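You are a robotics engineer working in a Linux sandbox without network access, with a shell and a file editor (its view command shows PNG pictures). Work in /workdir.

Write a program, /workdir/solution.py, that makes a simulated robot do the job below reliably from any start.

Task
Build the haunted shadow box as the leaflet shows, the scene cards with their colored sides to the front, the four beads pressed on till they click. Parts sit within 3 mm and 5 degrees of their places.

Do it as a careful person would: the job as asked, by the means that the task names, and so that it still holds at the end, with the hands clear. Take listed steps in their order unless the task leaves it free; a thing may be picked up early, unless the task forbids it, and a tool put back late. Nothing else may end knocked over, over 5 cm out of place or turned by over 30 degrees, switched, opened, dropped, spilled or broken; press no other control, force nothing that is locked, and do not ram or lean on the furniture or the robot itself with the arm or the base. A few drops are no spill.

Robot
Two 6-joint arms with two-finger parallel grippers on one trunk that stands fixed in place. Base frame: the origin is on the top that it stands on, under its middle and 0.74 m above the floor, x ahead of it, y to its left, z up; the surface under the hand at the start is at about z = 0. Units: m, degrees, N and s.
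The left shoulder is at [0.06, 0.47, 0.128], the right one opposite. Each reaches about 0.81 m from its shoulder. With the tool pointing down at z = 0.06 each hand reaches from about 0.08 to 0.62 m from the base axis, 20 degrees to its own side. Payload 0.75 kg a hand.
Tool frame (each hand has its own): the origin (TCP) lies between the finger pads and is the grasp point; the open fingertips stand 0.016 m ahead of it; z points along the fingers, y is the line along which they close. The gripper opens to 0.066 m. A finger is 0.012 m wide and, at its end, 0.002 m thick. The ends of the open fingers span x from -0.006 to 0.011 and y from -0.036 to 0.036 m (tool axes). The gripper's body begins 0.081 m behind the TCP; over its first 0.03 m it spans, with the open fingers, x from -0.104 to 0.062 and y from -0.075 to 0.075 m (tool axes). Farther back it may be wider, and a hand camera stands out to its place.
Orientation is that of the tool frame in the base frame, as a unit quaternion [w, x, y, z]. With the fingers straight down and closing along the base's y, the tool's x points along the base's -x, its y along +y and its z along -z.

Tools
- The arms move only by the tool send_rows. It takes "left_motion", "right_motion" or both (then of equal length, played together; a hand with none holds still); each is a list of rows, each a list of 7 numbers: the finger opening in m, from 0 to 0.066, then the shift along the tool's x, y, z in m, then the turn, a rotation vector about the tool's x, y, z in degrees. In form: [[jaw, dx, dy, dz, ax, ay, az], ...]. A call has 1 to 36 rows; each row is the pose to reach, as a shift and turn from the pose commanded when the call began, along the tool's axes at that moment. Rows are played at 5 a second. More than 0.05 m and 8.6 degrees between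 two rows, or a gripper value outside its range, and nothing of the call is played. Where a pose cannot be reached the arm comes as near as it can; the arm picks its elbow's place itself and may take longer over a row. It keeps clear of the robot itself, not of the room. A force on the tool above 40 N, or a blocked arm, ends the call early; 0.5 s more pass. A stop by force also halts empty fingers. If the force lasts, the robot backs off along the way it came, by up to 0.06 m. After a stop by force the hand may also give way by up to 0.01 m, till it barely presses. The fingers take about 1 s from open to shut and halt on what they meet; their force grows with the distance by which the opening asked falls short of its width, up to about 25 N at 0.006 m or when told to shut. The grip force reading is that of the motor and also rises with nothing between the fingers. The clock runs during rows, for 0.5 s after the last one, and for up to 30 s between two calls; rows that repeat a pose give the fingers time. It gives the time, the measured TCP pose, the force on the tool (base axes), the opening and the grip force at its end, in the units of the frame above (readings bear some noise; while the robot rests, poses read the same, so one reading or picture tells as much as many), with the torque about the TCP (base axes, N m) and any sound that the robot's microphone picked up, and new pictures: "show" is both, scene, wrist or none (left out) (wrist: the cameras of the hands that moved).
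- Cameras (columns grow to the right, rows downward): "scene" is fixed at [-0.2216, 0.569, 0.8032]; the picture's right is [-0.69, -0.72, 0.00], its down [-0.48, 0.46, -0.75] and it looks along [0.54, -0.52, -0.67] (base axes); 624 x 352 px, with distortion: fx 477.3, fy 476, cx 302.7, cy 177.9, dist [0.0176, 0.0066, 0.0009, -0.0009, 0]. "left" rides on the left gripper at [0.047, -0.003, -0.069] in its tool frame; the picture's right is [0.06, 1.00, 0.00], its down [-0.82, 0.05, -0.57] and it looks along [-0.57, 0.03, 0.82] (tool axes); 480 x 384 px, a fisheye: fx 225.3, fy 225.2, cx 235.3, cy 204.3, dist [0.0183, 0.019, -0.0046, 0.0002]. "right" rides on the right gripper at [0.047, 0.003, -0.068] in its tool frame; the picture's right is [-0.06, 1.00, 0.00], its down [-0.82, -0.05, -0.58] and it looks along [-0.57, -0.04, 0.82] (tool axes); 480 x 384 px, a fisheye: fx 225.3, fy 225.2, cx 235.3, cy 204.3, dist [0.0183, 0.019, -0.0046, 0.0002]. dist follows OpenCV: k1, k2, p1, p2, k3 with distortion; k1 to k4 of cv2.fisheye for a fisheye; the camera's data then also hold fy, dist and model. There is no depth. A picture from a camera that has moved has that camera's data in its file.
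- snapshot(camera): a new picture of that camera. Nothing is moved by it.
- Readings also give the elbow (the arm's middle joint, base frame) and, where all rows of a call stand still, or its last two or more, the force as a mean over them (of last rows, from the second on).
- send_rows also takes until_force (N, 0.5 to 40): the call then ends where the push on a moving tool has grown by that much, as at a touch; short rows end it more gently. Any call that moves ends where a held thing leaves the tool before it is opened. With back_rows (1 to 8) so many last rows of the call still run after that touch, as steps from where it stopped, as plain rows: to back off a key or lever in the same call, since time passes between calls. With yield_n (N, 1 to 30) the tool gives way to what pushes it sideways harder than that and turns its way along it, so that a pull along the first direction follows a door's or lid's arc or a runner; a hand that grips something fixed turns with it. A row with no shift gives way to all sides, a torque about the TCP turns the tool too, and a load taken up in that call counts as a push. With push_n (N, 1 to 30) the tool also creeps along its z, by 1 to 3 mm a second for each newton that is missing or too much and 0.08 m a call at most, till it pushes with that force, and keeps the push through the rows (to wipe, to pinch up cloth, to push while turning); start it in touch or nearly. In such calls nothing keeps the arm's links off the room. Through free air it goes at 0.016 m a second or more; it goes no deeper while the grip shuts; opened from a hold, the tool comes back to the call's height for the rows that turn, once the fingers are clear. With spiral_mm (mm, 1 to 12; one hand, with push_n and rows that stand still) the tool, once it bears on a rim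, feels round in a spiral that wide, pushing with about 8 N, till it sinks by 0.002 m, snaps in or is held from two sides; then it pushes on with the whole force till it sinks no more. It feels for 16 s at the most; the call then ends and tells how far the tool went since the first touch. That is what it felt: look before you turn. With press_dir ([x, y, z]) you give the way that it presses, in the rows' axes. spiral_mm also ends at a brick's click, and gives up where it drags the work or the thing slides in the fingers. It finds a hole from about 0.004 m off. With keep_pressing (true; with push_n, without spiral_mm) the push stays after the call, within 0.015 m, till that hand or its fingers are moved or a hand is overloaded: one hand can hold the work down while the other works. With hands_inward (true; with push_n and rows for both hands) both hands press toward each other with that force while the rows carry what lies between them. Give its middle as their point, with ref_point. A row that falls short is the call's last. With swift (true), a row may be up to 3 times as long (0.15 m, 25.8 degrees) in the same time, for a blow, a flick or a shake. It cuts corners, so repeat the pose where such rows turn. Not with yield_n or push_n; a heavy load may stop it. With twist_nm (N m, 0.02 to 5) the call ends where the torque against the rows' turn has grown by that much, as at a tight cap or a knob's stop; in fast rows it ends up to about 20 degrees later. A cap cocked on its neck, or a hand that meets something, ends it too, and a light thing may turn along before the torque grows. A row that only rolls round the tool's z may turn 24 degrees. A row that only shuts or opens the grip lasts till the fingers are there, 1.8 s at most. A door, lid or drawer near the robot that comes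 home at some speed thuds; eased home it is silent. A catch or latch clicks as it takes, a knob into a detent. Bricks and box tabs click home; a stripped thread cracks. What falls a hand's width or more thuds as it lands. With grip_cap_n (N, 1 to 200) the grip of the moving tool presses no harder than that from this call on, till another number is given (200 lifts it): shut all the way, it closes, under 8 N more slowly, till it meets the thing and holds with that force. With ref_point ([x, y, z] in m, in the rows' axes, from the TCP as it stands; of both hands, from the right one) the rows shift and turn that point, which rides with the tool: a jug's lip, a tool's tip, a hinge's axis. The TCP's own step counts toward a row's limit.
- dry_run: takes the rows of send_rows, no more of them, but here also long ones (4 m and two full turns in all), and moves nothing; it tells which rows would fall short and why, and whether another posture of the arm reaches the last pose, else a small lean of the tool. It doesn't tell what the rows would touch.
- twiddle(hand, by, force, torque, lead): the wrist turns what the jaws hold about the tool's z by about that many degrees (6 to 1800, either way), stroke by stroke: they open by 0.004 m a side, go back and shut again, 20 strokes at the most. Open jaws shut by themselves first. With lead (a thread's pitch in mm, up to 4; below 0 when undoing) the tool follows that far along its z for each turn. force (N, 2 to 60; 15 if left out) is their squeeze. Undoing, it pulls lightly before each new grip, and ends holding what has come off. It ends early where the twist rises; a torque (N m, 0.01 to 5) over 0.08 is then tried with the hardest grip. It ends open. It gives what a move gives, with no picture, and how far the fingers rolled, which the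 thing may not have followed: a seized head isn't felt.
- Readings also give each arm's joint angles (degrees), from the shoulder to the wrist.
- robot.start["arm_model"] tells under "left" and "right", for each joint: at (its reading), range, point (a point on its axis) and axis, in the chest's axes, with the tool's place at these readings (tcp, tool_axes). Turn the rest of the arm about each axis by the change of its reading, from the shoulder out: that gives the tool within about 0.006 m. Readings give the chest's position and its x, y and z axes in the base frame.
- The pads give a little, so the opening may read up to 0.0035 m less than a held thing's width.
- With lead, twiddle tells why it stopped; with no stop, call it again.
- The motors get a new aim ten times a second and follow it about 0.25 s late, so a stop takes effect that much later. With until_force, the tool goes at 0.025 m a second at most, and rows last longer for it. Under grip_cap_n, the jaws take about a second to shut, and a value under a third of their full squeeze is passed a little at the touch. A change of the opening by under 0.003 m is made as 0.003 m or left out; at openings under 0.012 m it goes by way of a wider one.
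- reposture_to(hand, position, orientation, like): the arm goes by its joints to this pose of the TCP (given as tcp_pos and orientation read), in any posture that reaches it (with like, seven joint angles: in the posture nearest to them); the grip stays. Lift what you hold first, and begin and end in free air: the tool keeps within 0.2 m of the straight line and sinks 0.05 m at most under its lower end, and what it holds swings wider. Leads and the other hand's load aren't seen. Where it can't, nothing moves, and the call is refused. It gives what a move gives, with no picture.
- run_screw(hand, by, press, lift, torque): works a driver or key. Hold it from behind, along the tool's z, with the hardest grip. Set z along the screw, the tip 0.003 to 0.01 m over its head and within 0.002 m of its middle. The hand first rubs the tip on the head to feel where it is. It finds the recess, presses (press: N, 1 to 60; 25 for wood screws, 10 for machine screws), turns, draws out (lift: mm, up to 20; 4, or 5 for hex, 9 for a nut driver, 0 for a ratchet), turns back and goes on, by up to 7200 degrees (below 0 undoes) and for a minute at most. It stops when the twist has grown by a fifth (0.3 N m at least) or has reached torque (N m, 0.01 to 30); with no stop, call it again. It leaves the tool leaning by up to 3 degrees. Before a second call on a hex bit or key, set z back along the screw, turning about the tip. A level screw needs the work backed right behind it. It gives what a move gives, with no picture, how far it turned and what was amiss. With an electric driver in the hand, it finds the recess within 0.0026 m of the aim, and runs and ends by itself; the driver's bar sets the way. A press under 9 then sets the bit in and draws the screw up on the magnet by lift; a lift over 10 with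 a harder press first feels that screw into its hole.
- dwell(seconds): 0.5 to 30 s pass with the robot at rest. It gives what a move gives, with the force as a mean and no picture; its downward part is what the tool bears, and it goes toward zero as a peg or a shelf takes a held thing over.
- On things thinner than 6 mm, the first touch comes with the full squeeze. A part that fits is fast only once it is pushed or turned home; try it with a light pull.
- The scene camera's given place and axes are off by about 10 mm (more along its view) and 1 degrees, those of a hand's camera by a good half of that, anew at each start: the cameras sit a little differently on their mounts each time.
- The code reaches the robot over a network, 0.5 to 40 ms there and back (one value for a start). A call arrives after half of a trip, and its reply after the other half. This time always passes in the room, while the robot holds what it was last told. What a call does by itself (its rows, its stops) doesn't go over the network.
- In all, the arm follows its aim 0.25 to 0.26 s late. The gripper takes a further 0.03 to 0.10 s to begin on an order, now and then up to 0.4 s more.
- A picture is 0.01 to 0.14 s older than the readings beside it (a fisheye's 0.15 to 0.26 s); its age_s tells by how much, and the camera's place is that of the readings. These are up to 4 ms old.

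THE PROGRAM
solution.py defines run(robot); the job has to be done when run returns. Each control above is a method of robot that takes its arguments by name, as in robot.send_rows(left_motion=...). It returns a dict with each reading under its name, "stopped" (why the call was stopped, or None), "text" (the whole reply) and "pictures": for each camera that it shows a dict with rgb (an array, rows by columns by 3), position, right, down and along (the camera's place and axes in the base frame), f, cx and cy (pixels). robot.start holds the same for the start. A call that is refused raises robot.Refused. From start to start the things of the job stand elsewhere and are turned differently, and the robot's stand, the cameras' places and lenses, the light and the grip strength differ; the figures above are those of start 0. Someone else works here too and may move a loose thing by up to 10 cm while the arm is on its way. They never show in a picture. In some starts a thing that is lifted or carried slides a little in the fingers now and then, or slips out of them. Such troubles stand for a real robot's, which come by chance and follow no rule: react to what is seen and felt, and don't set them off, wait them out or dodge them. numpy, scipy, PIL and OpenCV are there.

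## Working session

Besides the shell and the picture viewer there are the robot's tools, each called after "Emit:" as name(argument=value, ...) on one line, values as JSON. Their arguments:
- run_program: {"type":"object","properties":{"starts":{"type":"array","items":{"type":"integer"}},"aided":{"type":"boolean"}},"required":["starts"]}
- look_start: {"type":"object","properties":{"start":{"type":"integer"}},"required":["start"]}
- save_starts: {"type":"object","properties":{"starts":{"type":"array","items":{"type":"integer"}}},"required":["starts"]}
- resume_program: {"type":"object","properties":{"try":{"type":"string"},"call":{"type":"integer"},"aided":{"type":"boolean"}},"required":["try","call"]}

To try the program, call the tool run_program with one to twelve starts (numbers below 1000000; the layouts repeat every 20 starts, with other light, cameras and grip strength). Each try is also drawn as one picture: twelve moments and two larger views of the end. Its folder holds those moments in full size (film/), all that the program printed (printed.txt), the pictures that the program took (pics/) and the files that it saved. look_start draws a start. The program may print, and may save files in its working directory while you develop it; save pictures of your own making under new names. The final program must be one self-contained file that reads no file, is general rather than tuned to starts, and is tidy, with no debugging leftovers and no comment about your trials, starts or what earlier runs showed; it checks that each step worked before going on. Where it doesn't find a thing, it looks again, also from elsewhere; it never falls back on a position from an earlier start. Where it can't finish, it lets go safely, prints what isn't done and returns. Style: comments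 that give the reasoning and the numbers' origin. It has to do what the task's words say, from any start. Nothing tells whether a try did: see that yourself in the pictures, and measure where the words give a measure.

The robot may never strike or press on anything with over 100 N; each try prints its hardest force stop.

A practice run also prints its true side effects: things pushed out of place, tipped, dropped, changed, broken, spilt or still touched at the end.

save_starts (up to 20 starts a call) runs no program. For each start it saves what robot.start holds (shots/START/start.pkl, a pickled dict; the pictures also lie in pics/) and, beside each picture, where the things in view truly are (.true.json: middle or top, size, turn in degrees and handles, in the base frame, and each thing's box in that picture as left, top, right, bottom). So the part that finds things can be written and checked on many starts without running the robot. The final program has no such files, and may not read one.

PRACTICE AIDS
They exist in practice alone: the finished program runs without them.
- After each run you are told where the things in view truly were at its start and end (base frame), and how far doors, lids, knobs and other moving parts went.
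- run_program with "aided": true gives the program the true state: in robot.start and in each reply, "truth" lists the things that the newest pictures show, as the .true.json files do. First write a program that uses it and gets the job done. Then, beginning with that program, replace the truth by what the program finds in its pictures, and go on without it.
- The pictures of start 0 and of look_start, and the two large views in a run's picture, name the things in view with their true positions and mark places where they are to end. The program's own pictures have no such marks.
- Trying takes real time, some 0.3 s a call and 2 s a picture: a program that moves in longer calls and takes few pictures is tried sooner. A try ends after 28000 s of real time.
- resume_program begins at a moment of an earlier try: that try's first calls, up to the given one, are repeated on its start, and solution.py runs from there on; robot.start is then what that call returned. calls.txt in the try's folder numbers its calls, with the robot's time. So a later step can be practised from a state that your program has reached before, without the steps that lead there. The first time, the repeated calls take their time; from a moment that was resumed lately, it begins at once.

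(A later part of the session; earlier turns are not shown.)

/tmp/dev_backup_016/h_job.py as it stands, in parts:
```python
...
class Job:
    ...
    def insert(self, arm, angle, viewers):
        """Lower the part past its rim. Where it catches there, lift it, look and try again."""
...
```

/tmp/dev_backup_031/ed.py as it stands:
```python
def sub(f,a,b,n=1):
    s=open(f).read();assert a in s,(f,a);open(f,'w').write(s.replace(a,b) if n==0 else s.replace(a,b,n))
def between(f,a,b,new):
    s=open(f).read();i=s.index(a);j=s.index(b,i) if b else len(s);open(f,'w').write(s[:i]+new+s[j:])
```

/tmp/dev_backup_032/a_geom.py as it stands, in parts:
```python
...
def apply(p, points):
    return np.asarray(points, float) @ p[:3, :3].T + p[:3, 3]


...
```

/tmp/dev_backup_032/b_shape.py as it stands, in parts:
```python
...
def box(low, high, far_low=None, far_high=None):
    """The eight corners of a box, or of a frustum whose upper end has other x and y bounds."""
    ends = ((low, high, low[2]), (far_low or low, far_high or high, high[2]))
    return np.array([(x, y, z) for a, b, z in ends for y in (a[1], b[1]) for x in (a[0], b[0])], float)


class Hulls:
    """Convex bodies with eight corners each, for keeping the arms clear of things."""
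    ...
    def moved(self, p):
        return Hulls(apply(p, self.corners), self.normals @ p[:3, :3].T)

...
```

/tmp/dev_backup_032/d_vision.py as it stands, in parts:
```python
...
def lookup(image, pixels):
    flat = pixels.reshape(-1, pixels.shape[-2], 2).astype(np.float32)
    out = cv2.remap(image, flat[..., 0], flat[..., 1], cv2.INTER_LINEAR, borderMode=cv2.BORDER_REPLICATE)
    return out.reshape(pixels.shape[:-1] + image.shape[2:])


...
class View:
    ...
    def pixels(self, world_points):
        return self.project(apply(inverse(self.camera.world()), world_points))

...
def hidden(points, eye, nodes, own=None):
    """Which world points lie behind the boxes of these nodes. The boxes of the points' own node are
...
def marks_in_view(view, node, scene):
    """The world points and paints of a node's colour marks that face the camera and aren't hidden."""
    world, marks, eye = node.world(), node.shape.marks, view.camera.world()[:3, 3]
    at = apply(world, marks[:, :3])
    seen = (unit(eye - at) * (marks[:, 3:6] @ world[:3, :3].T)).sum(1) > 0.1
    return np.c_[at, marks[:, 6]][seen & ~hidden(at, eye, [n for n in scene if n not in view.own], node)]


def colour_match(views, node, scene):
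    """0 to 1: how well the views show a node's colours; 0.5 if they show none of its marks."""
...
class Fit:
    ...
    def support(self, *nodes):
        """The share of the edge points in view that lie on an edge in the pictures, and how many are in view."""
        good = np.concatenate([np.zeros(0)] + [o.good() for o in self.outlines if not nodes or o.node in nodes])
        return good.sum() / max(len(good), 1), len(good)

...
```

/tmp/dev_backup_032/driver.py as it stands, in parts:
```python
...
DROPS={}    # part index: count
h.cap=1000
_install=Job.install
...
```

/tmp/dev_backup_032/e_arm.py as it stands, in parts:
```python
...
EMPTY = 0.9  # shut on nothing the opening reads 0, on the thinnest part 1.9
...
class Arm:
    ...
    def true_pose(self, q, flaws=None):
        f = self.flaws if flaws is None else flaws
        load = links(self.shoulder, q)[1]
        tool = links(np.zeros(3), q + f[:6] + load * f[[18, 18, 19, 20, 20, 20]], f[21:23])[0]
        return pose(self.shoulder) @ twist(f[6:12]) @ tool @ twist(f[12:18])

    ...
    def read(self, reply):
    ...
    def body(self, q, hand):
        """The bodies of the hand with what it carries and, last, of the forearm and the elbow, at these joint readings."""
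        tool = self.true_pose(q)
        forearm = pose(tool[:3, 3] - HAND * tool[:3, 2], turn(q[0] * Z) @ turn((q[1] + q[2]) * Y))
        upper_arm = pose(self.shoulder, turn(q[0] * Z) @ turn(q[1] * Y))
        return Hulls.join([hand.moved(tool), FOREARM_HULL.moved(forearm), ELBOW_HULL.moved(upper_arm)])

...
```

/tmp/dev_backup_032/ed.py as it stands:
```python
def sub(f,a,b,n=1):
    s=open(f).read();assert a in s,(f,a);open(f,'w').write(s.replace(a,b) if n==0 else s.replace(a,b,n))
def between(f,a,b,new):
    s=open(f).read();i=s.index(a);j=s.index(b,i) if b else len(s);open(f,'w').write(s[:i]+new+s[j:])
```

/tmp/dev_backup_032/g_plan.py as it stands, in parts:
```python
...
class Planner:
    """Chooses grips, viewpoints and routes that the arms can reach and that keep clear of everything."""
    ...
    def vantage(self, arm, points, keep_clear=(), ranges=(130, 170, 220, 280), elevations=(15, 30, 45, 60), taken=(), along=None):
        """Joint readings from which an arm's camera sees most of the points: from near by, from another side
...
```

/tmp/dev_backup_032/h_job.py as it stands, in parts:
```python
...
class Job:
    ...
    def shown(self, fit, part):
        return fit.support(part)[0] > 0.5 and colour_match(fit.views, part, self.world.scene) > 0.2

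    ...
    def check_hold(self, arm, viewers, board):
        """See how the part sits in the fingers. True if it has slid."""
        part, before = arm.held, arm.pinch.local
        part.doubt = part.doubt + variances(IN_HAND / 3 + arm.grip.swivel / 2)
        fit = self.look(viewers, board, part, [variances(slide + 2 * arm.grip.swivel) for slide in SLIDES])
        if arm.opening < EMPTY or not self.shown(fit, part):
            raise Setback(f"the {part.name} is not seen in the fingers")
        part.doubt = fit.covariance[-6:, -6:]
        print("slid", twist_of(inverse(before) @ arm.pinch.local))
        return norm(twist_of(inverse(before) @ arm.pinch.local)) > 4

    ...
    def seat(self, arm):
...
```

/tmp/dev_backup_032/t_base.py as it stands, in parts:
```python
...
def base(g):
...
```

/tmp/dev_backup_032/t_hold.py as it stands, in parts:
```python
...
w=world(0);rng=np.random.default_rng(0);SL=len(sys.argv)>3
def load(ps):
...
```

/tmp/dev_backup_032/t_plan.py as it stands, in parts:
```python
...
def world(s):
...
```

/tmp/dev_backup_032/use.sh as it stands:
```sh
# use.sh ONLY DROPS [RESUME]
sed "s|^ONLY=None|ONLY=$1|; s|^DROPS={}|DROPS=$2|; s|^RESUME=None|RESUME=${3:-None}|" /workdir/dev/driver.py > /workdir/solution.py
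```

View /workdir/v/a.png

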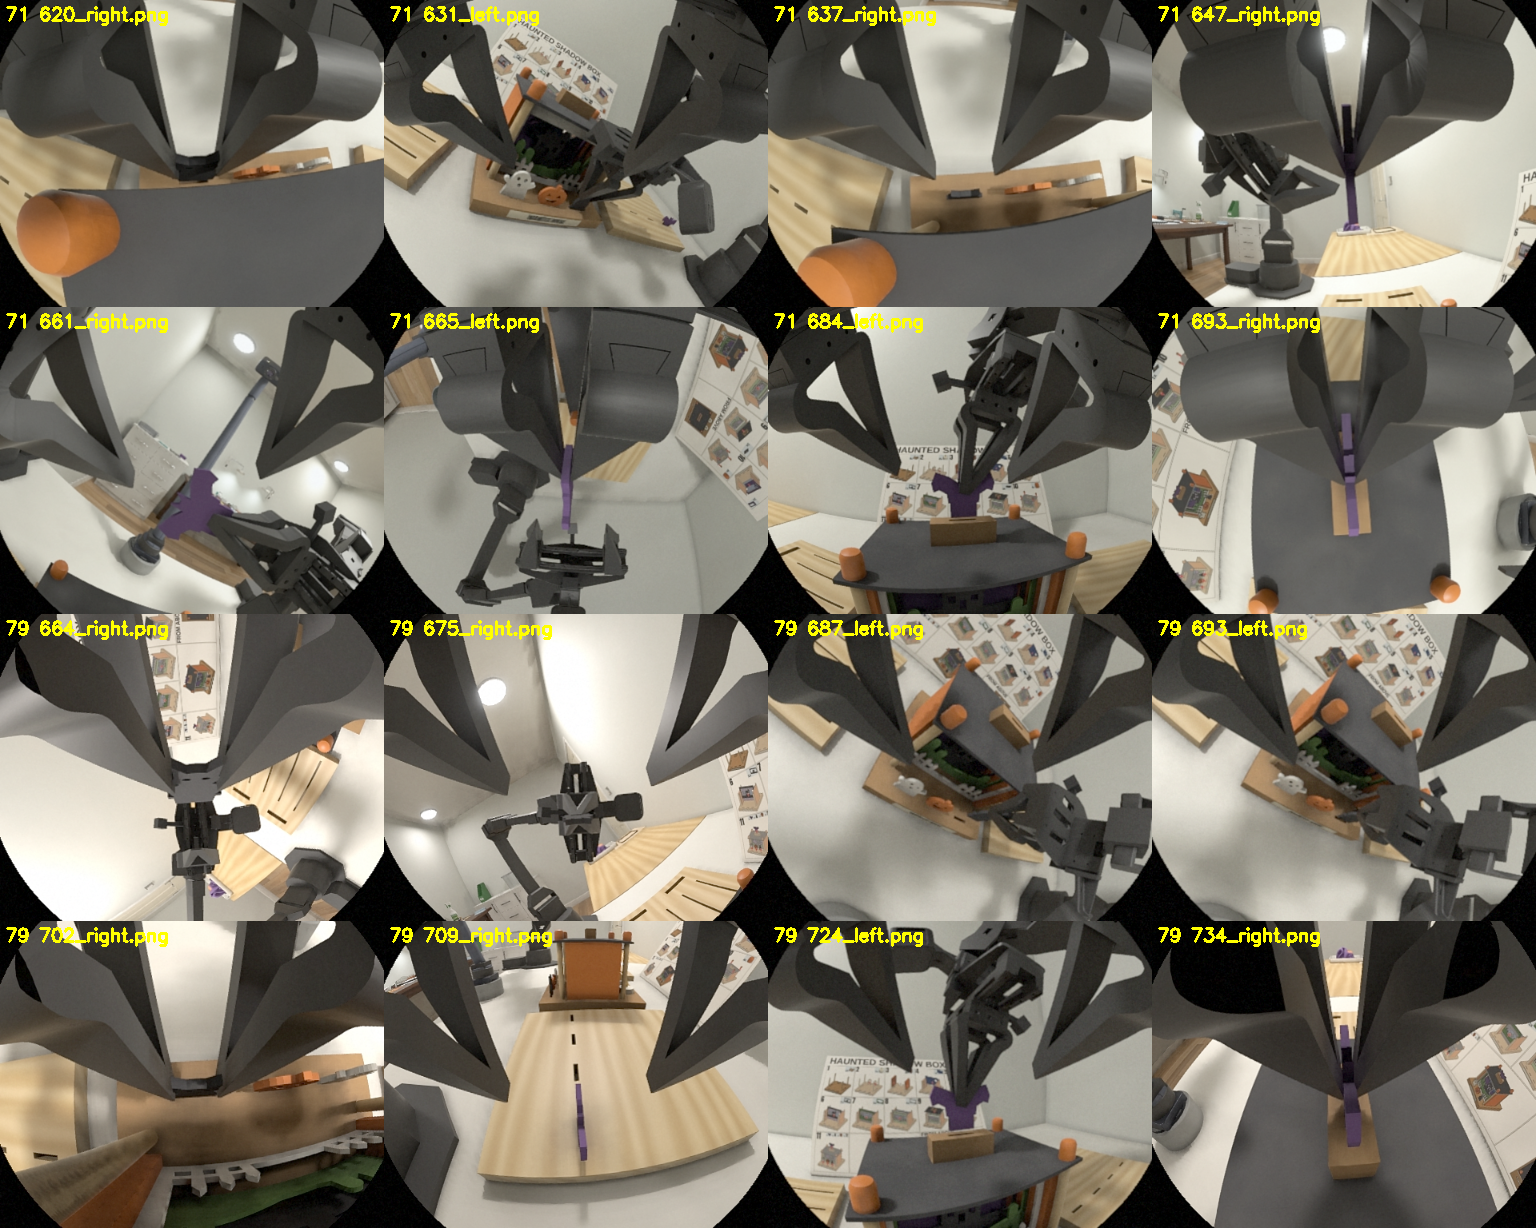

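```bash
cd /workdir/dev; cat d_vision.py; cat t_hold.py
```

```text
from scipy.linalg import eigh
from b_shape import *


class Node:
    """A frame that hangs on a parent frame (or on the world), with the shape that it carries."""

    def __init__(self, name, local, parent=None, shape=None):
        self.name, self.local, self.parent, self.shape = name, local, parent, shape

    def world(self):
        return self.local if self.parent is None else self.parent.world() @ self.local

    def chain(self):
        return [self] + (self.parent.chain() if self.parent else [])

    def hang(self, parent):
        """Change the parent and stay in place."""
        here = self.world()
        self.parent, self.local = parent, here if parent is None else inverse(parent.world()) @ here


def variances(spread):
    return np.diag(np.maximum(np.ravel(spread), 0.01) ** 2)


def lookup(image, pixels):
    flat = pixels.reshape(-1, pixels.shape[-2], 2).astype(np.float32)
    out = cv2.remap(image, flat[..., 0], flat[..., 1], cv2.INTER_LINEAR, borderMode=cv2.BORDER_REPLICATE)
    return out.reshape(pixels.shape[:-1] + image.shape[2:])


def paint_match(rgb, paint):
    """0 to 1: how well white-balanced colours agree with paints. The 0.05 keeps the grain of dark
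    places out of the ratios."""
    log = np.log(np.maximum(rgb, 0) + 0.05)
    red, blue, leeway, least, most = np.moveaxis(PAINT_TABLE[paint], -1, 0)
    light = rgb.mean(-1)
    off = ((log[..., 0] - log[..., 1] - red) ** 2 + (log[..., 2] - log[..., 1] - blue) ** 2 / 2) / leeway ** 2
    return np.exp(-0.5 * (off + (np.maximum(least - light, 0) / 0.06) ** 2 + (np.maximum(light - most, 0) / 0.1) ** 2))


class View:
    """A picture of a hand's fisheye camera, and the node of that camera."""

    def __init__(self, picture, camera):
        self.camera, self.raw = camera, picture["rgb"]
        self.focal = np.array([picture["f"], picture["fy"]])
        self.centre = np.array([picture["cx"], picture["cy"]])
        self.dist = np.array(picture["dist"], float)
        rgb = cv2.GaussianBlur(self.raw.astype(np.float32), (0, 0), 0.6)
        self.rgb = rgb / self.white(rgb)
        rows, columns = np.indices(rgb.shape[:2])
        # The lens lights a circle 1.19 focal lengths in radius.
        self.open = (np.hypot(columns - self.centre[0], rows - self.centre[1]) < 1.14 * self.focal[0]).astype(np.float32)
        self.open[:3], self.open[-3:], self.open[:, :3], self.open[:, -3:] = 0, 0, 0, 0
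        self.own = set()
        self.maps = {}

    @staticmethod
    def white(rgb):
        """The colour of the table, the room's walls and the leaflet: the bright pixels with the most blue."""
        pixels = rgb[::4, ::4].reshape(-1, 3) + 1
        pixels = pixels[pixels[:, 2] >= np.percentile(pixels[:, 2], 88)]
        return np.median(pixels, 0)

    def project(self, points):
        """Pixels of points in the camera's frame."""
        r = np.hypot(points[..., 0], points[..., 1]) + 1e-9
        t = np.arctan2(r, points[..., 2])
        k, t2 = self.dist.astype(points.dtype), t * t
        scale = t * (1 + t2 * (k[0] + t2 * (k[1] + t2 * (k[2] + t2 * k[3])))) / r
        return points[..., :2] * scale[..., None] * self.focal.astype(points.dtype) + self.centre.astype(points.dtype)

    def pixels(self, world_points):
        return self.project(apply(inverse(self.camera.world()), world_points))

    def cover(self, world_points, margin):
        """Blank out what a convex body close to the lens hides. Lines bend in a fisheye picture, so the
        hull is taken in a flat projection and then bent."""
        points = apply(inverse(self.camera.world()), world_points)
        hull = cv2.convexHull((points[:, :2] / np.maximum(points[:, 2:], 1)).astype(np.float32), returnPoints=False)[:, 0]
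        rays = unit(points[hull])
        t = np.linspace(0, 1, 12)[None, :, None]
        outline = self.project((rays[:, None] * (1 - t) + np.roll(rays, -1, 0)[:, None] * t).reshape(-1, 3))
        outline = np.round(outline * 16).astype(np.int32)
        cv2.fillPoly(self.open, [outline], 0, shift=4)
        cv2.polylines(self.open, [outline], True, 0, 2 * margin + 1, shift=4)

    def edge_map(self, blur):
        """Edges as a field of doubled angles: a model edge scores where it runs along them, while
        clutter averages out."""
        if "edges" not in self.maps:
            log = np.log(self.rgb + 0.08)
            light = log.mean(2, keepdims=True)
            channels = np.concatenate([light, 1.5 * (log - light)], 2)
            gx, gy = (cv2.Sobel(channels, cv2.CV_32F, i, 1 - i) / 8 for i in (1, 0))
            xx, xy, yy = (gx * gx).sum(2), (gx * gy).sum(2), (gy * gy).sum(2)
            self.maps["edges"] = np.dstack([xx - yy, 2 * xy]) * (self.open / (xx + yy + 0.04 ** 2))[..., None]
        if blur not in self.maps:
            self.maps[blur] = cv2.GaussianBlur(self.maps["edges"], (0, 0), blur) * np.sqrt(1 + blur ** 2 / 2).astype(np.float32)
        return self.maps[blur]

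    def heed_only(self, paints, things):
        """Keep only those edges in the edge map that border on one of the paints and are none of the known things'."""
        free, t = cv2.erode(self.open, np.ones((5, 5))), np.linspace(0, 1, 12)[:, None]
        faces = Hulls.join([node.shape.hulls.moved(node.world()) for node in things]).corners[:, Hulls.FACES, None]
        cv2.polylines(free, np.int32(self.pixels(faces * (1 - t) + np.roll(faces, -1, 2) * t).reshape(-1, 48, 2)), True, 0, 3)
        for pixel in np.vstack([Outline(self, node, things).place()[1] for node in things]):
            cv2.circle(free, np.int32(pixel + 0.5), 2, 0, -1)
        self.edge_map(1)
        painted = np.max([paint_match(self.rgb, paint) for paint in paints], 0)
        edges = self.maps["edges"] * (free * cv2.dilate(painted, np.ones((3, 3))))[..., None]
        self.maps = {"edges": edges * np.linalg.norm(edges, axis=2, keepdims=True)}

    def knots(self, size):
        """Where edges run all ways within about size pixels, as those of a thing do and those of a gap don't."""
        edges, blur = self.maps["edges"], lambda image, share: cv2.GaussianBlur(image, (0, 0), share * size)
        crossing = blur(np.linalg.norm(edges, axis=2), 0.1) - np.linalg.norm(blur(edges, 0.1), axis=2)
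        return np.sqrt(np.abs(size * blur(crossing, 0.2)))

    def paint_map(self, paint, blur):
        if ("paint", paint) not in self.maps:
            self.maps["paint", paint] = (paint_match(self.rgb, paint) * self.open + 0.3 * (1 - self.open)).astype(np.float32)
        if (paint, blur) not in self.maps:
            self.maps[paint, blur] = cv2.GaussianBlur(self.maps["paint", paint], (0, 0), blur)
        return self.maps[paint, blur]


def hidden(points, eye, nodes, own=None):
    """Which world points lie behind the boxes of these nodes. The boxes of the points' own node are
    shrunk so that its surface stays in view, the others are grown to keep off their outlines."""
    out = np.zeros(len(points), bool)
    for node in nodes:
        if not len(node.shape.boxes):
            continue
        back = inverse(node.world())
        start, ends = apply(back, eye), apply(back, points)
        grow = -0.3 if node is own else 0.6
        low, high = node.shape.boxes[:, 0] - grow, node.shape.boxes[:, 1] + grow
        rate = 1 / (ends - start + 1e-9)
        a, b = (low.min(0) - start) * rate, (high.max(0) - start) * rate
        near = np.flatnonzero(np.minimum(a, b).max(1) < np.minimum(np.maximum(a, b).min(1), 1))
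        if len(near):
            a, b = (low - start) * rate[near, None], (high - start) * rate[near, None]
            enter, leave = np.minimum(a, b).max(2), np.maximum(a, b).min(2)
            out[near] |= ((enter < leave) & (enter < 1) & (leave > 0)).any(1)
    return out


def marks_in_view(view, node, scene):
    """The world points and paints of a node's colour marks that face the camera and aren't hidden."""
    world, marks, eye = node.world(), node.shape.marks, view.camera.world()[:3, 3]
    at = apply(world, marks[:, :3])
    seen = (unit(eye - at) * (marks[:, 3:6] @ world[:3, :3].T)).sum(1) > 0.1
    return np.c_[at, marks[:, 6]][seen & ~hidden(at, eye, [n for n in scene if n not in view.own], node)]


def colour_match(views, node, scene):
    """0 to 1: how well the views show a node's colours; 0.5 if they show none of its marks."""
    matches = [np.array([0.5])]
    for view in views:
        marks = marks_in_view(view, node, scene)
        if len(marks):
            pixels = view.pixels(marks[:, :3])[None]
            match = paint_match(lookup(view.rgb, pixels)[0], marks[:, 3].astype(int))
            matches.append(match[lookup(view.open, pixels)[0] > 0.99])
    return np.concatenate(matches).mean()


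class Outline:
    """The edge points of a node that a view should show."""

    def __init__(self, view, node, scene, masked=True):
        self.view, self.node = view, node
        shape, world = node.shape, node.world()
        eye = view.camera.world()[:3, 3]
        self.index, self.rear = np.arange(len(shape.at)), shape.rear if apply(inverse(world), eye)[0] > 0 else []
        at = self.local_points()
        sight = apply(inverse(world), eye) - at
        distance = np.linalg.norm(sight, axis=1)
        sight = sight / distance[:, None]
        face, other = (sight * shape.face).sum(1), (sight * shape.other).sum(1)
        is_round = shape.radius != 0
        # An edge between two faces that are both in view is faint; it counts only where the narrower
        # face is 4 pixels wide, so that it isn't mixed up with the outline beside it.
        crease = (np.minimum(face, other) > 0) & ~is_round
        wide = np.minimum(face, other) * shape.width * view.focal[0] / distance > 4
        keep = is_round | ((np.maximum(face, other) > 0.03) & (~crease | wide | (shape.width > 90)))
        keep &= np.abs((sight * shape.along).sum(1)) < 0.96
        # The way from the edge into the face that is turned more to the camera.
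        first = ((face > other) | (shape.dark > 0))[:, None]
        front, rear = np.where(first, shape.face, shape.other), np.where(first, shape.other, shape.face)
        inward = np.where(is_round[:, None], shape.at - at, front * (front * rear).sum(1)[:, None] - rear)
        self.index, self.inward, self.crease = np.flatnonzero(keep), unit(inward[keep]), crease[keep]
        points, pixels, _ = self.place()
        seen = np.ones(len(points), bool)
        if len(points):
            seen = ~hidden(points, eye, [n for n in scene if n not in view.own], node)
            if masked:
                seen &= lookup(view.open, pixels[None])[0] > 0.99
        self.keep(seen)

    def keep(self, which):
        self.index, self.inward, self.crease = self.index[which], self.inward[which], self.crease[which]

    def local_points(self):
        shape, i = self.node.shape, self.index
        at, radius = shape.at[i], shape.radius[i, None]
        sight = apply(inverse(self.node.world()), self.view.camera.world()[:3, 3]) - at
        sight[:, 2] = 0
        lean = np.minimum(np.abs(radius) / (np.linalg.norm(sight, axis=1, keepdims=True) + 1e-9), 1)
        sight = unit(sight)
        return at + radius * np.sqrt(1 - lean ** 2) * np.cross(Z, sight) + np.abs(radius) * lean * sight

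    def place(self):
        """World points, their pixels, and the edges' outward normals in the picture."""
        local, world = self.local_points(), self.node.world()
        to_camera = inverse(self.view.camera.world()) @ world
        pixels, along, inward = self.view.project(apply(to_camera, np.array(
            [local, local + 0.1 * self.node.shape.along[self.index], local + 0.1 * self.inward])))
        normal = unit((along - pixels)[:, ::-1] * [1, -1])
        normal *= np.where(((inward - pixels) * normal).sum(1) > 0, -1, 1)[:, None]
        return apply(world, local), pixels, normal

    def measure(self, reach):
        """Seek each edge in the picture, up to reach pixels along its normal."""
        shape, view = self.node.shape, self.view
        _, pixels, normal = self.place()
        n = int(2 * reach)
        steps = np.arange(-n - 5, n + 6) * 0.5
        line = pixels[:, None] + normal[:, None] * steps[:, None]
        side = 1.3 * (normal[:, ::-1] * [1, -1])[:, None]
        colour = (lookup(view.rgb, line) + lookup(view.rgb, line + side) + lookup(view.rgb, line - side)) / 3
        step = colour[:, 6:-2] - colour[:, 2:-6]
        slope = np.linalg.norm(colour[:, 5:-3] - colour[:, 3:-5], axis=2)
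        # A change of hue counts for more than one of brightness, which may be a shadow.
        ratio = step / (colour[:, 4:-4] + 0.1)
        light = ratio.mean(2)
        contrast = np.sqrt(light ** 2 + 3 * ((ratio - light[..., None]) ** 2).sum(2))
        merit = contrast / (contrast + 0.15) * (contrast > 0.05)
        painted = np.max([paint_match(colour[:, :-8], paint) for paint in (shape.paint[self.index, None], *self.rear)], 0)
        merit *= 0.1 + 0.9 * painted ** 0.5
        merit *= (shape.dark[self.index, None] == 0) | (light < 0)
        before, peak, after = slope[:, :-2], slope[:, 1:-1], slope[:, 2:]
        steps = steps[5:-5]
        merit = merit[:, 1:-1] * ((peak >= before) & (peak > after))
        best = np.argmax(merit * np.exp(-0.5 * (steps / (0.6 * reach)) ** 2), 1)
        i = np.arange(len(best))
        before, peak, after = before[i, best], peak[i, best], after[i, best]
        offset = steps[best] + 0.25 * np.clip((after - before) / (2 * peak - before - after + 1e-9), -1, 1)
        self.found, self.normal = pixels + normal * offset[:, None], normal
        self.merit = merit[i, best]

    def residual(self):
        """World points, how far (pixels) the found edges lie from them, and how that changes with them."""
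        points = apply(self.node.world(), self.local_points())
        back = inverse(self.view.camera.world())
        moved = self.view.project(apply(back, points + 0.01 * np.vstack([[0, 0, 0], np.eye(3)])[:, None]))
        self.miss = ((self.found - moved[0]) * self.normal).sum(1)
        return points, self.miss, (((moved[1:] - moved[0]) * self.normal).sum(2) / 0.01).T

    def good(self):
        """The points that lie within a pixel of a clear edge."""
        return (np.abs(self.miss) < 0.9) & (self.merit > 0.12)


class Fit:
    """Moves the free nodes until the edges of the targets lie on those in the views.

    covariance tells how far the free nodes may lie from where they are when the fit is made: six rows a
    node, shift and turn in its own axes. scene holds all that can hide something."""

    def __init__(self, views, targets, free, covariance, scene):
        self.views, self.targets, self.free, self.scene = views, targets, free, scene
        self.stiffness, self.covariance = np.linalg.inv(covariance), covariance
        self.prior, self.outlines = self.state(), []

    def state(self):
        return [node.local.copy() for node in self.free]

    def restore(self, state):
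        for node, local in zip(self.free, state):
            node.local = local.copy()

    def drift(self):
        return np.concatenate([twist_of(inverse(p) @ node.local) for node, p in zip(self.free, self.prior)])

    def look(self):
        outlines = [Outline(view, node, self.scene) for view in self.views for node in self.targets]
        self.outlines = [o for o in outlines if len(o.index)]

    def rows(self, outline):
        points, miss, gradient = outline.residual()
        jacobian = np.zeros((len(miss), 6 * len(self.free)))
        for k, node in enumerate(self.free):
            sign = (node in outline.node.chain()) - (node in outline.view.camera.chain())
            if sign:
                world = node.world()
                jacobian[:, 6 * k:6 * k + 3] = sign * gradient @ world[:3, :3]
                jacobian[:, 6 * k + 3:6 * k + 6] = sign * np.radians(np.cross(points - world[:3, 3], gradient) @ world[:3, :3])
        return jacobian, miss

    def run(self, reaches=(5, 3, 2, 1.5)):
        for k, reach in enumerate(reaches):
            if k in (0, len(reaches) - 2):
                self.look()
            for outline in self.outlines:
                outline.measure(reach)
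            for scale in (0.4 * reach, 0.25 * reach):
                matrix, pull = self.stiffness.copy(), -self.stiffness @ self.drift()
                for outline in self.outlines:
                    jacobian, miss = self.rows(outline)
                    # Neighbouring points share their errors, so each counts as good to 0.7 pixels only.
                    weight = outline.merit / (1 + (miss / scale) ** 2) / 0.7 ** 2
                    matrix += jacobian.T @ (jacobian * weight[:, None])
                    pull += jacobian.T @ (miss * weight)
                self.covariance = np.linalg.inv(matrix)
                for node, step in zip(self.free, (self.covariance @ pull).reshape(-1, 6)):
                    node.local = node.local @ twist(step)
        for outline in self.outlines:
            outline.residual()
        return self

    def support(self, *nodes):
        """The share of the edge points in view that lie on an edge in the pictures, and how many are in view."""
        good = np.concatenate([np.zeros(0)] + [o.good() for o in self.outlines if not nodes or o.node in nodes])
        return good.sum() / max(len(good), 1), len(good)

    def weakest_support(self):
        """That share among the points that hold the free node in the direction in which it is least borne out.
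        A part that is fitted to some long straight edge has none along it."""
        jacobian = np.vstack([np.zeros((0, 6))] + [self.rows(outline)[0] for outline in self.outlines])
        good = jacobian[np.concatenate([np.zeros(0, bool)] + [outline.good() for outline in self.outlines])]
        return eigh(good.T @ good + 1e-3 * np.eye(6), jacobian.T @ jacobian + 1e-3 * np.eye(6))[0][0]

    def merit(self):
        share, count = self.support()
        return share ** 2 * count


class Match:
    """Scores how well the targets' edges and colours would agree with the views if the mover, a node that
    they hang on, were shifted and turned. It is coarse, but fast enough for thousands of trials."""

    def __init__(self, views, targets, mover, scene):
        random, frame, self.sets = np.random.default_rng(0), mover.world(), []
        for view in views:
            eye = view.camera.world()
            edges, marks = [], []
            for node in targets:
                outline = Outline(view, node, scene, masked=False)
                points, _, normal = outline.place()
                plain = ~outline.crease | (node.shape.dark[outline.index] > 0)
                edges.append(np.c_[points, normal[:, 0] ** 2 - normal[:, 1] ** 2, 2 * normal[:, 0] * normal[:, 1]][plain])
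                marks.append(marks_in_view(view, node, scene))
            edges, marks = random.permutation(np.vstack(edges))[:140], random.permutation(np.vstack(marks))[:60]
            sign = (mover in targets[0].chain()) - (mover in view.camera.chain())
            if sign and len(edges):
                points = apply(inverse(frame), np.vstack([edges[:, :3], marks[:, :3]])).astype(np.float32)
                angles, paints = edges[:, 3:].astype(np.float32), marks[:, 3].astype(int)
                self.sets.append((view, sign, inverse(eye) @ frame, points, angles, paints))

    def score(self, trials, blur):
        rotations, total = Rotation.from_rotvec(trials[:, 3:], degrees=True).as_matrix(), np.zeros(len(trials))
        for view, sign, to_camera, points, angles, paints in self.sets:
            r, t = rotations, trials[:, :3]
            if sign < 0:
                r = r.transpose(0, 2, 1)
                t = -np.einsum("nij,nj->ni", r, t)
            r, t = (to_camera[:3, :3] @ r).astype(np.float32), apply(to_camera, t).astype(np.float32)
            pixels = view.project(points @ r.transpose(0, 2, 1) + t[:, None])
            total += (lookup(view.edge_map(blur), pixels[:, :len(angles)]) * angles).sum(2).mean(1)
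            for paint in set(paints):
                marks = pixels[:, len(angles):][:, paints == paint]
                total += lookup(view.paint_map(paint, blur), marks).sum(1) * 0.7 / len(paints)
        return total / max(len(self.sets), 1)

    def apart(self, a, b):
        """How many pixels two trials lie apart in the first view."""
        view, sign, to_camera, points = self.sets[0][:4]
        at = [view.project(apply(to_camera @ (twist(x) if sign > 0 else inverse(twist(x))), points[::5])) for x in (a, b)]
        return np.median(np.linalg.norm(at[0] - at[1], axis=1))


def candidates(views, targets, mover, doubt, scene, count=1500, keep=3):
    """Poses of the mover, which may be off with the covariance doubt, at which the targets agree best with
    the views: a random search that narrows round the best few."""
    random, root, match = np.random.default_rng(0), np.linalg.cholesky(doubt), Match(views, targets, mover, scene)
    if not match.sets:
        return [mover.local.copy()]
    whiten = np.linalg.inv(root).T

    def score(trials, blur):
        return match.score(trials, blur) - 0.01 * ((trials @ whiten) ** 2).sum(1)

    # The search starts as blurred as its trials lie apart in the picture.
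    extent = np.sqrt(sum(match.apart(np.zeros(6), step) ** 2 for step in root.T))
    blurs = [b for b in (8.0, 5.0, 3.0) if b < 0.25 * extent] + [2.0, 1.2]
    trials = random.normal(size=(count, 6)) @ root.T
    trials[0] = 0
    seeds = []
    for trial in trials[np.argsort(-score(trials, blurs[0]))[:count // 10]]:
        if len(seeds) < keep and all(match.apart(trial, seed) > 1.5 * blurs[0] for seed in seeds):
            seeds.append(trial)
    results = []
    for mean in seeds:
        covariance = doubt * min(0.6, 2.5 * blurs[0] / extent) ** 2
        for blur in np.repeat(blurs, 2):
            trials = mean + random.normal(size=(130, 6)) @ np.linalg.cholesky(covariance + 1e-9 * np.eye(6)).T
            trials[0] = mean
            scores = score(trials, blur)
            elite = trials[np.argsort(-scores)[:14]]
            covariance = 0.35 * covariance + 0.75 * (elite - mean).T @ (elite - mean) / len(elite)
            mean = elite[:7].mean(0)
        results.append((-scores.max(), mover.local @ twist(mean)))
    return [local for _, local in sorted(results, key=lambda r: r[0])]
"""replay check_hold: false alarms and synthetic slides. t_hold.py 'glob' 'names' [slide]"""
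import pickle,glob,sys,re
from h_job import *
from t_plan import world
np.set_printoptions(precision=1,suppress=True,linewidth=200)
w=world(0);rng=np.random.default_rng(0);SL=len(sys.argv)>3
def load(ps):
    nodes=w.boards+w.parts
    for n,(_,P) in zip(nodes,ps[0]['poses']): n.parent=None;n.local=P.copy();n.lost=False
    rest=[P for _,P in ps[0]['poses'][len(nodes):]]
    for a,k in zip(w.arms,(0,3)):
        a.tool.local=rest[k];a.held=None
        for f,P in zip(a.fingers,rest[k+1:k+3]): f.local=inverse(rest[k])@P
    vs=[]
    for p in ps:
        a=w.arms[p['hand']=='right'];a.camera.local=p['mount'];v=a.mask_fingers(a.view(p));v.arm=a;vs.append(v)
    return vs
if __name__=='__main__':
  res={}
  for d in sorted(glob.glob('../runs/'+sys.argv[1])):
    L=pickle.load(open(d+'/log.pkl','rb'));T=open(d+'/dbg.txt').read()
    for k,sec in re.findall(r'checkpoint (\d+) call \d+\n(.*?)(?=checkpoint|\Z)',T,re.S):
        part=w.parts[int(k)]
        if not any(n in part.name for n in sys.argv[2].split(',')): continue
        last=None
        for pics,slid in re.findall(r'fit pics (\[[\d, ]*\])[^\n]*\n(?:      [^\n]*\n)*slid \[([^\]]*)\]',sec):
            ps=[L[i] for i in eval(pics)];vs=load(ps);arm=vs[-1].arm;slid=np.array(slid.split(),float)
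            arm.pinch.local=pose(PAD);part.hang(arm.pinch);arm.held=part
            arm.pinch.local=true=pose(PAD)@inverse(twist(slid)) if norm(slid)>4 else pose(PAD)
            if norm(slid)>4 and SL: continue
            sw=np.array([0,.3,0,3,1,1])*(isinstance(part,Figure) and part.name!='bat')
            s=np.zeros(6)
            if SL:
                a=rng.uniform(0,6.3);s[[0,2]]=rng.uniform(3,8)*np.array([np.cos(a),np.sin(a)]);s[4]=rng.normal()*8
                arm.pinch.local=true@inverse(twist(s))
            doubt=variances(IN_HAND/2+sw/2);wider=[variances(x+2*sw) for x in SLIDES]
            moved=w.refind(vs,part,arm.pinch,doubt,wider)
            f=Fit(vs,[part],[arm.pinch],doubt+(wider[0]/16 if moved else 0),w.scene).run()
            e=twist_of(inverse(true)@arm.pinch.local)
            tip=norm((apply(arm.pinch.local@part.local,part.tip)-apply(true@part.local,part.tip)))
            res.setdefault(part.name.split()[-1],[]).append((moved,f.support()[0],tip>1.5))
            if (tip>1.5 if SL else moved or norm(slid)>4): print(d[8:],part.name,pics,'moved' if moved else 'stay','err',e,'was',slid if not SL else s,np.round(f.support(),2)*[100,1])
  for n,r in res.items(): print(n,len(r),np.round(np.mean(r,0)*100),'min share',round(min(x[1] for x in r),2))
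```

```bash
cd /workdir/dev; cat > t_col.py <<'E'
import sys,pickle,re,glob
A=sys.argv[:];del sys.argv[1:]
from t_hold import *
np.set_printoptions(precision=2)
R={}
for d in sorted(glob.glob('../runs/'+A[1])):
    L=pickle.load(open(d+'/log.pkl','rb'));T=open(d+'/dbg.txt').read()
    for k,sec in re.findall(r'checkpoint (\d+) call \d+\n(.*?)(?=checkpoint|\Z)',T,re.S):
        part=w.parts[int(k)]
        for pics,rest,nxt in re.findall(r'fit pics (\[[\d, ]*\])([^\n]*)\n(?:      [^\n]*\n)*(slid|end|[a-z ]*: the [^\n]*)',sec):
            vs=load([L[i] for i in eval(pics)]);c=colour_match(vs,part,w.scene)
            R.setdefault(part.name,[]).append(c)
            if c<.3:
                out=[]
                for v in vs:
                    m=marks_in_view(v,part,w.scene)
                    if len(m):
                        px=v.pixels(m[:,:3])[None];ok=lookup(v.open,px)[0]>.99;rgb=lookup(v.rgb,px)[0][ok];l=np.log(rgb+.05)
                        if ok.any(): out.append((int(ok.sum()),np.median(np.c_[l[:,0]-l[:,1],l[:,2]-l[:,1],rgb.mean(1)],0)))
                print(d[8:],part.name,pics,round(c,2),nxt[-24:],*[f'{n}{x}' for n,x in out])
for n,r in R.items(): print(n,len(r),np.percentile(r,[0,2,10,50]))
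E
OMP_NUM_THREADS=1 python3 t_col.py '02[46]_start*' 2>&1 | tail -70
```

```text
024_start51 bead [120] 0.15 bead is not where it was 6[ 0.13 -0.28  0.75]
026_start58 ghost [180, 181] 0.13  not seen in the fingers 4[ 0.23 -0.28  0.19]
026_start60 ghost [181, 182] 0.27 slid 6[ 0.15 -0.2   0.24]
026_start60 ghost [183, 184] 0.11  not seen in the fingers 4[ 0.25 -0.29  0.17]
026_start66 ghost [192, 193] 0.24 slid 3[ 0.14 -0.2   0.21]
026_start66 ghost [194, 195] 0.13  not seen in the fingers 3[ 0.19 -0.24  0.12]
026_start66 ghost [198, 199] 0.3 slid 4[ 0.14 -0.24  0.19] 3[ 0.1  -0.14  0.21]
026_start66 ghost [200, 201] 0.15  not seen in the fingers 4[ 0.16 -0.22  0.16] 3[ 0.13 -0.15  0.18]
026_start66 ghost [206, 207] 0.21  not seen in the fingers 5[ 0.15 -0.25  0.24]
026_start66 ghost [208, 209] 0.28 slid 5[ 0.11 -0.19  0.2 ]
026_start66 ghost [210, 211] 0.15  not seen in the fingers 5[ 0.18 -0.27  0.23]
candle 148 [0.39 0.66 0.81 0.86]
wall 224 [0.5  0.77 0.84 0.91]
blue card 101 [0.64 0.68 0.72 0.8 ]
purple card 98 [0.62 0.67 0.72 0.84]
black card 93 [0.63 0.67 0.71 0.85]
green card 95 [0.64 0.68 0.76 0.85]
white card 94 [0.73 0.75 0.77 0.82]
roof 71 [0.45 0.91 0.93 0.95]
bead 287 [0.15 0.59 0.66 0.76]
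pumpkin 108 [0.5  0.64 0.81 0.93]
ghost 178 [0.11 0.15 0.45 0.77]
cat 113 [0.32 0.36 0.48 0.8 ]
bat 103 [0.5  0.5  0.72 0.8 ]
```

```bash
cd /workdir/dev; cat > /tmp/e2.py <<'E'
import sys; sys.path.insert(0,'/workdir/dev')
from ed import *
sub('h_job.py','''        if arm.opening < EMPTY or not self.shown(fit, part):
''','''        # Only the edges count here: in the hand's shadow, white takes on the brown of the base.
        if arm.opening < EMPTY or fit.support(part)[0] < 0.5:
''')
E
python3 /tmp/e2.py; cat t_insp.py; cat t_plan.py | head -14
```

```text
from t_plan import *
for s in eval(sys.argv[1]):
    w=world(s);P=Planner(w)
    for part in w.parts: part.parent,part.local=w.base,part.seat.copy()
    near = Hulls(box((-165, -160, 0), (165, 160, 240))).moved(w.base.local)
    for arm, x in ((w.right, 90), (w.left, -90)):
        points = apply(w.base.local, [(x, y, 55) for y in range(-60, 61, 20)])
        goal = P.vantage(arm, points, [near, arm.other.body(arm.other.q, arm.other.load())], (240, 280, 320), (30, 45))
        if goal is None: print(s,arm.name,None);continue
        arm.q=goal;arm.tool.local=arm.true_pose(goal);eye=arm.camera.world()[:3,3]
        print(s,arm.name,apply(inverse(w.base.local),eye),hidden(points,eye,w.boards+w.parts).astype(int))
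import pickle,time,sys,json,glob
from g_plan import *
np.set_printoptions(precision=1,suppress=True,linewidth=200)
class Fake: pass
def world(s):
    r=Fake();r.start=pickle.load(open(f'../shots/{s}/start.pkl','rb'));w=World(r)
    for a in w.arms:
        p=r.start['pictures'][a.name];a.camera.local=inverse(links(a.shoulder,a.q)[0])@pose(1000*np.array(p['position']),Rotation.from_matrix(np.array([p['right'],p['down'],p['along']],float).T).as_matrix())
    T=json.load(open(glob.glob(f'../shots/{s}/**/*scene.true.json',recursive=True)[0]))['things']
    g=lambda n:[pose([t['centre'][0]*1000,t['centre'][1]*1000,0],turn(Z*(t['yaw']+90))) for t in T if n in t['name']][0]
    w.base.local=g('base');w.rack.local=g('purple')@pose((0,35,0));w.tray.local=g('roof')@pose((-51,-34,0))
    w.room=Hulls.join([room_hulls(),leaflet_hulls(w.rack.local[0,3]+150)])
    return w
def show(g):
```

```bash
cd /workdir/dev; sed -i 's/pose((0,35,0))/pose((0,39.5,0))/' t_plan.py; cat > t_insp.py <<'E'
from t_plan import *
for opt in eval(sys.argv[1]):
  print(opt);out=[]
  for s in range(20):
    w=world(s);P=Planner(w)
    for part in w.parts: part.parent,part.local=w.base,part.seat.copy()
    near = Hulls(box((-opt[2], -160, 0), (opt[2], 160, 240))).moved(w.base.local)
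    for arm, x in ((w.right, 90), (w.left, -90)):
        points = apply(w.base.local, [(x, y, 55) for y in range(-60, 61, 20)])
        goal = P.vantage(arm, points, [near, arm.other.body(arm.other.q, arm.other.load())], opt[0],opt[1])
        if goal is None: out.append(f'{s}{arm.name[0]}:None');continue
        arm.q=goal;arm.tool.local=arm.true_pose(goal);eye=arm.camera.world()[:3,3];n=hidden(points,eye,w.boards+w.parts).sum()
        if n>1: out.append(f'{s}{arm.name[0]}:{n}')
  print(out)
E
OMP_NUM_THREADS=1 python3 t_insp.py "[((240,280,320),(30,45),165),((240,280,320,360),(15,30,45,60),165)]"
```

```text
((240, 280, 320), (30, 45), 165)
['0r:2', '8r:3', '17r:3', '19l:None']
((240, 280, 320, 360), (15, 30, 45, 60), 165)
[]
```

```bash
cd /workdir/dev; sed -i 's/(240, 280, 320), (30, 45))/(240, 280, 320, 360))/' h_job.py; grep -n "240, 280" h_job.py; sed -i 's/^h.cap=1000/h.cap=4000/' driver.py; sh use.sh None {}; cat sum.sh sum3.sh
```

```text
518:            goal = self.plan.vantage(arm, points, [near, other], (240, 280, 320, 360))
for d in /workdir/runs/$1_start*; do echo "== $(basename $d) snaps: $(grep -c -i 'heard.*snap' $d/dbg.txt) hovers $(grep -c ^hover $d/dbg.txt)"; grep -v "^  \[\|^      \|^grip\|^hover\|^probe\|^seen\|^end\|^press\|^checkpoint\|^=====\|^rocked\|^slid\|^dbg\|^STEP pick [a-z ]*\[[0-9]*\] pic [0-9]*  $" $d/dbg.txt | cut -c1-150 | grep -v -i "heard.*snap" | head -${2:-16}; done
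for d in /workdir/runs/$1_start*; do echo "== $(basename $d)"; grep -v "^  \[\|^      \|^grip\|^hover\|^probe\|^seen\|^end\|^press\|^checkpoint\|^rocked\|^slid\|^  File\|^    \|^Traceback\|^===== wall\|^STEP pick [a-z ]*\[[0-9]*\] pic [0-9]*  $" $d/dbg.txt | sed 's/array//g; s/  */ /g' | cut -c1-130 | grep -v -i "heard.*snap" | grep -v "send_rows:" | tail -n +2 | head -${2:-36}; done
```

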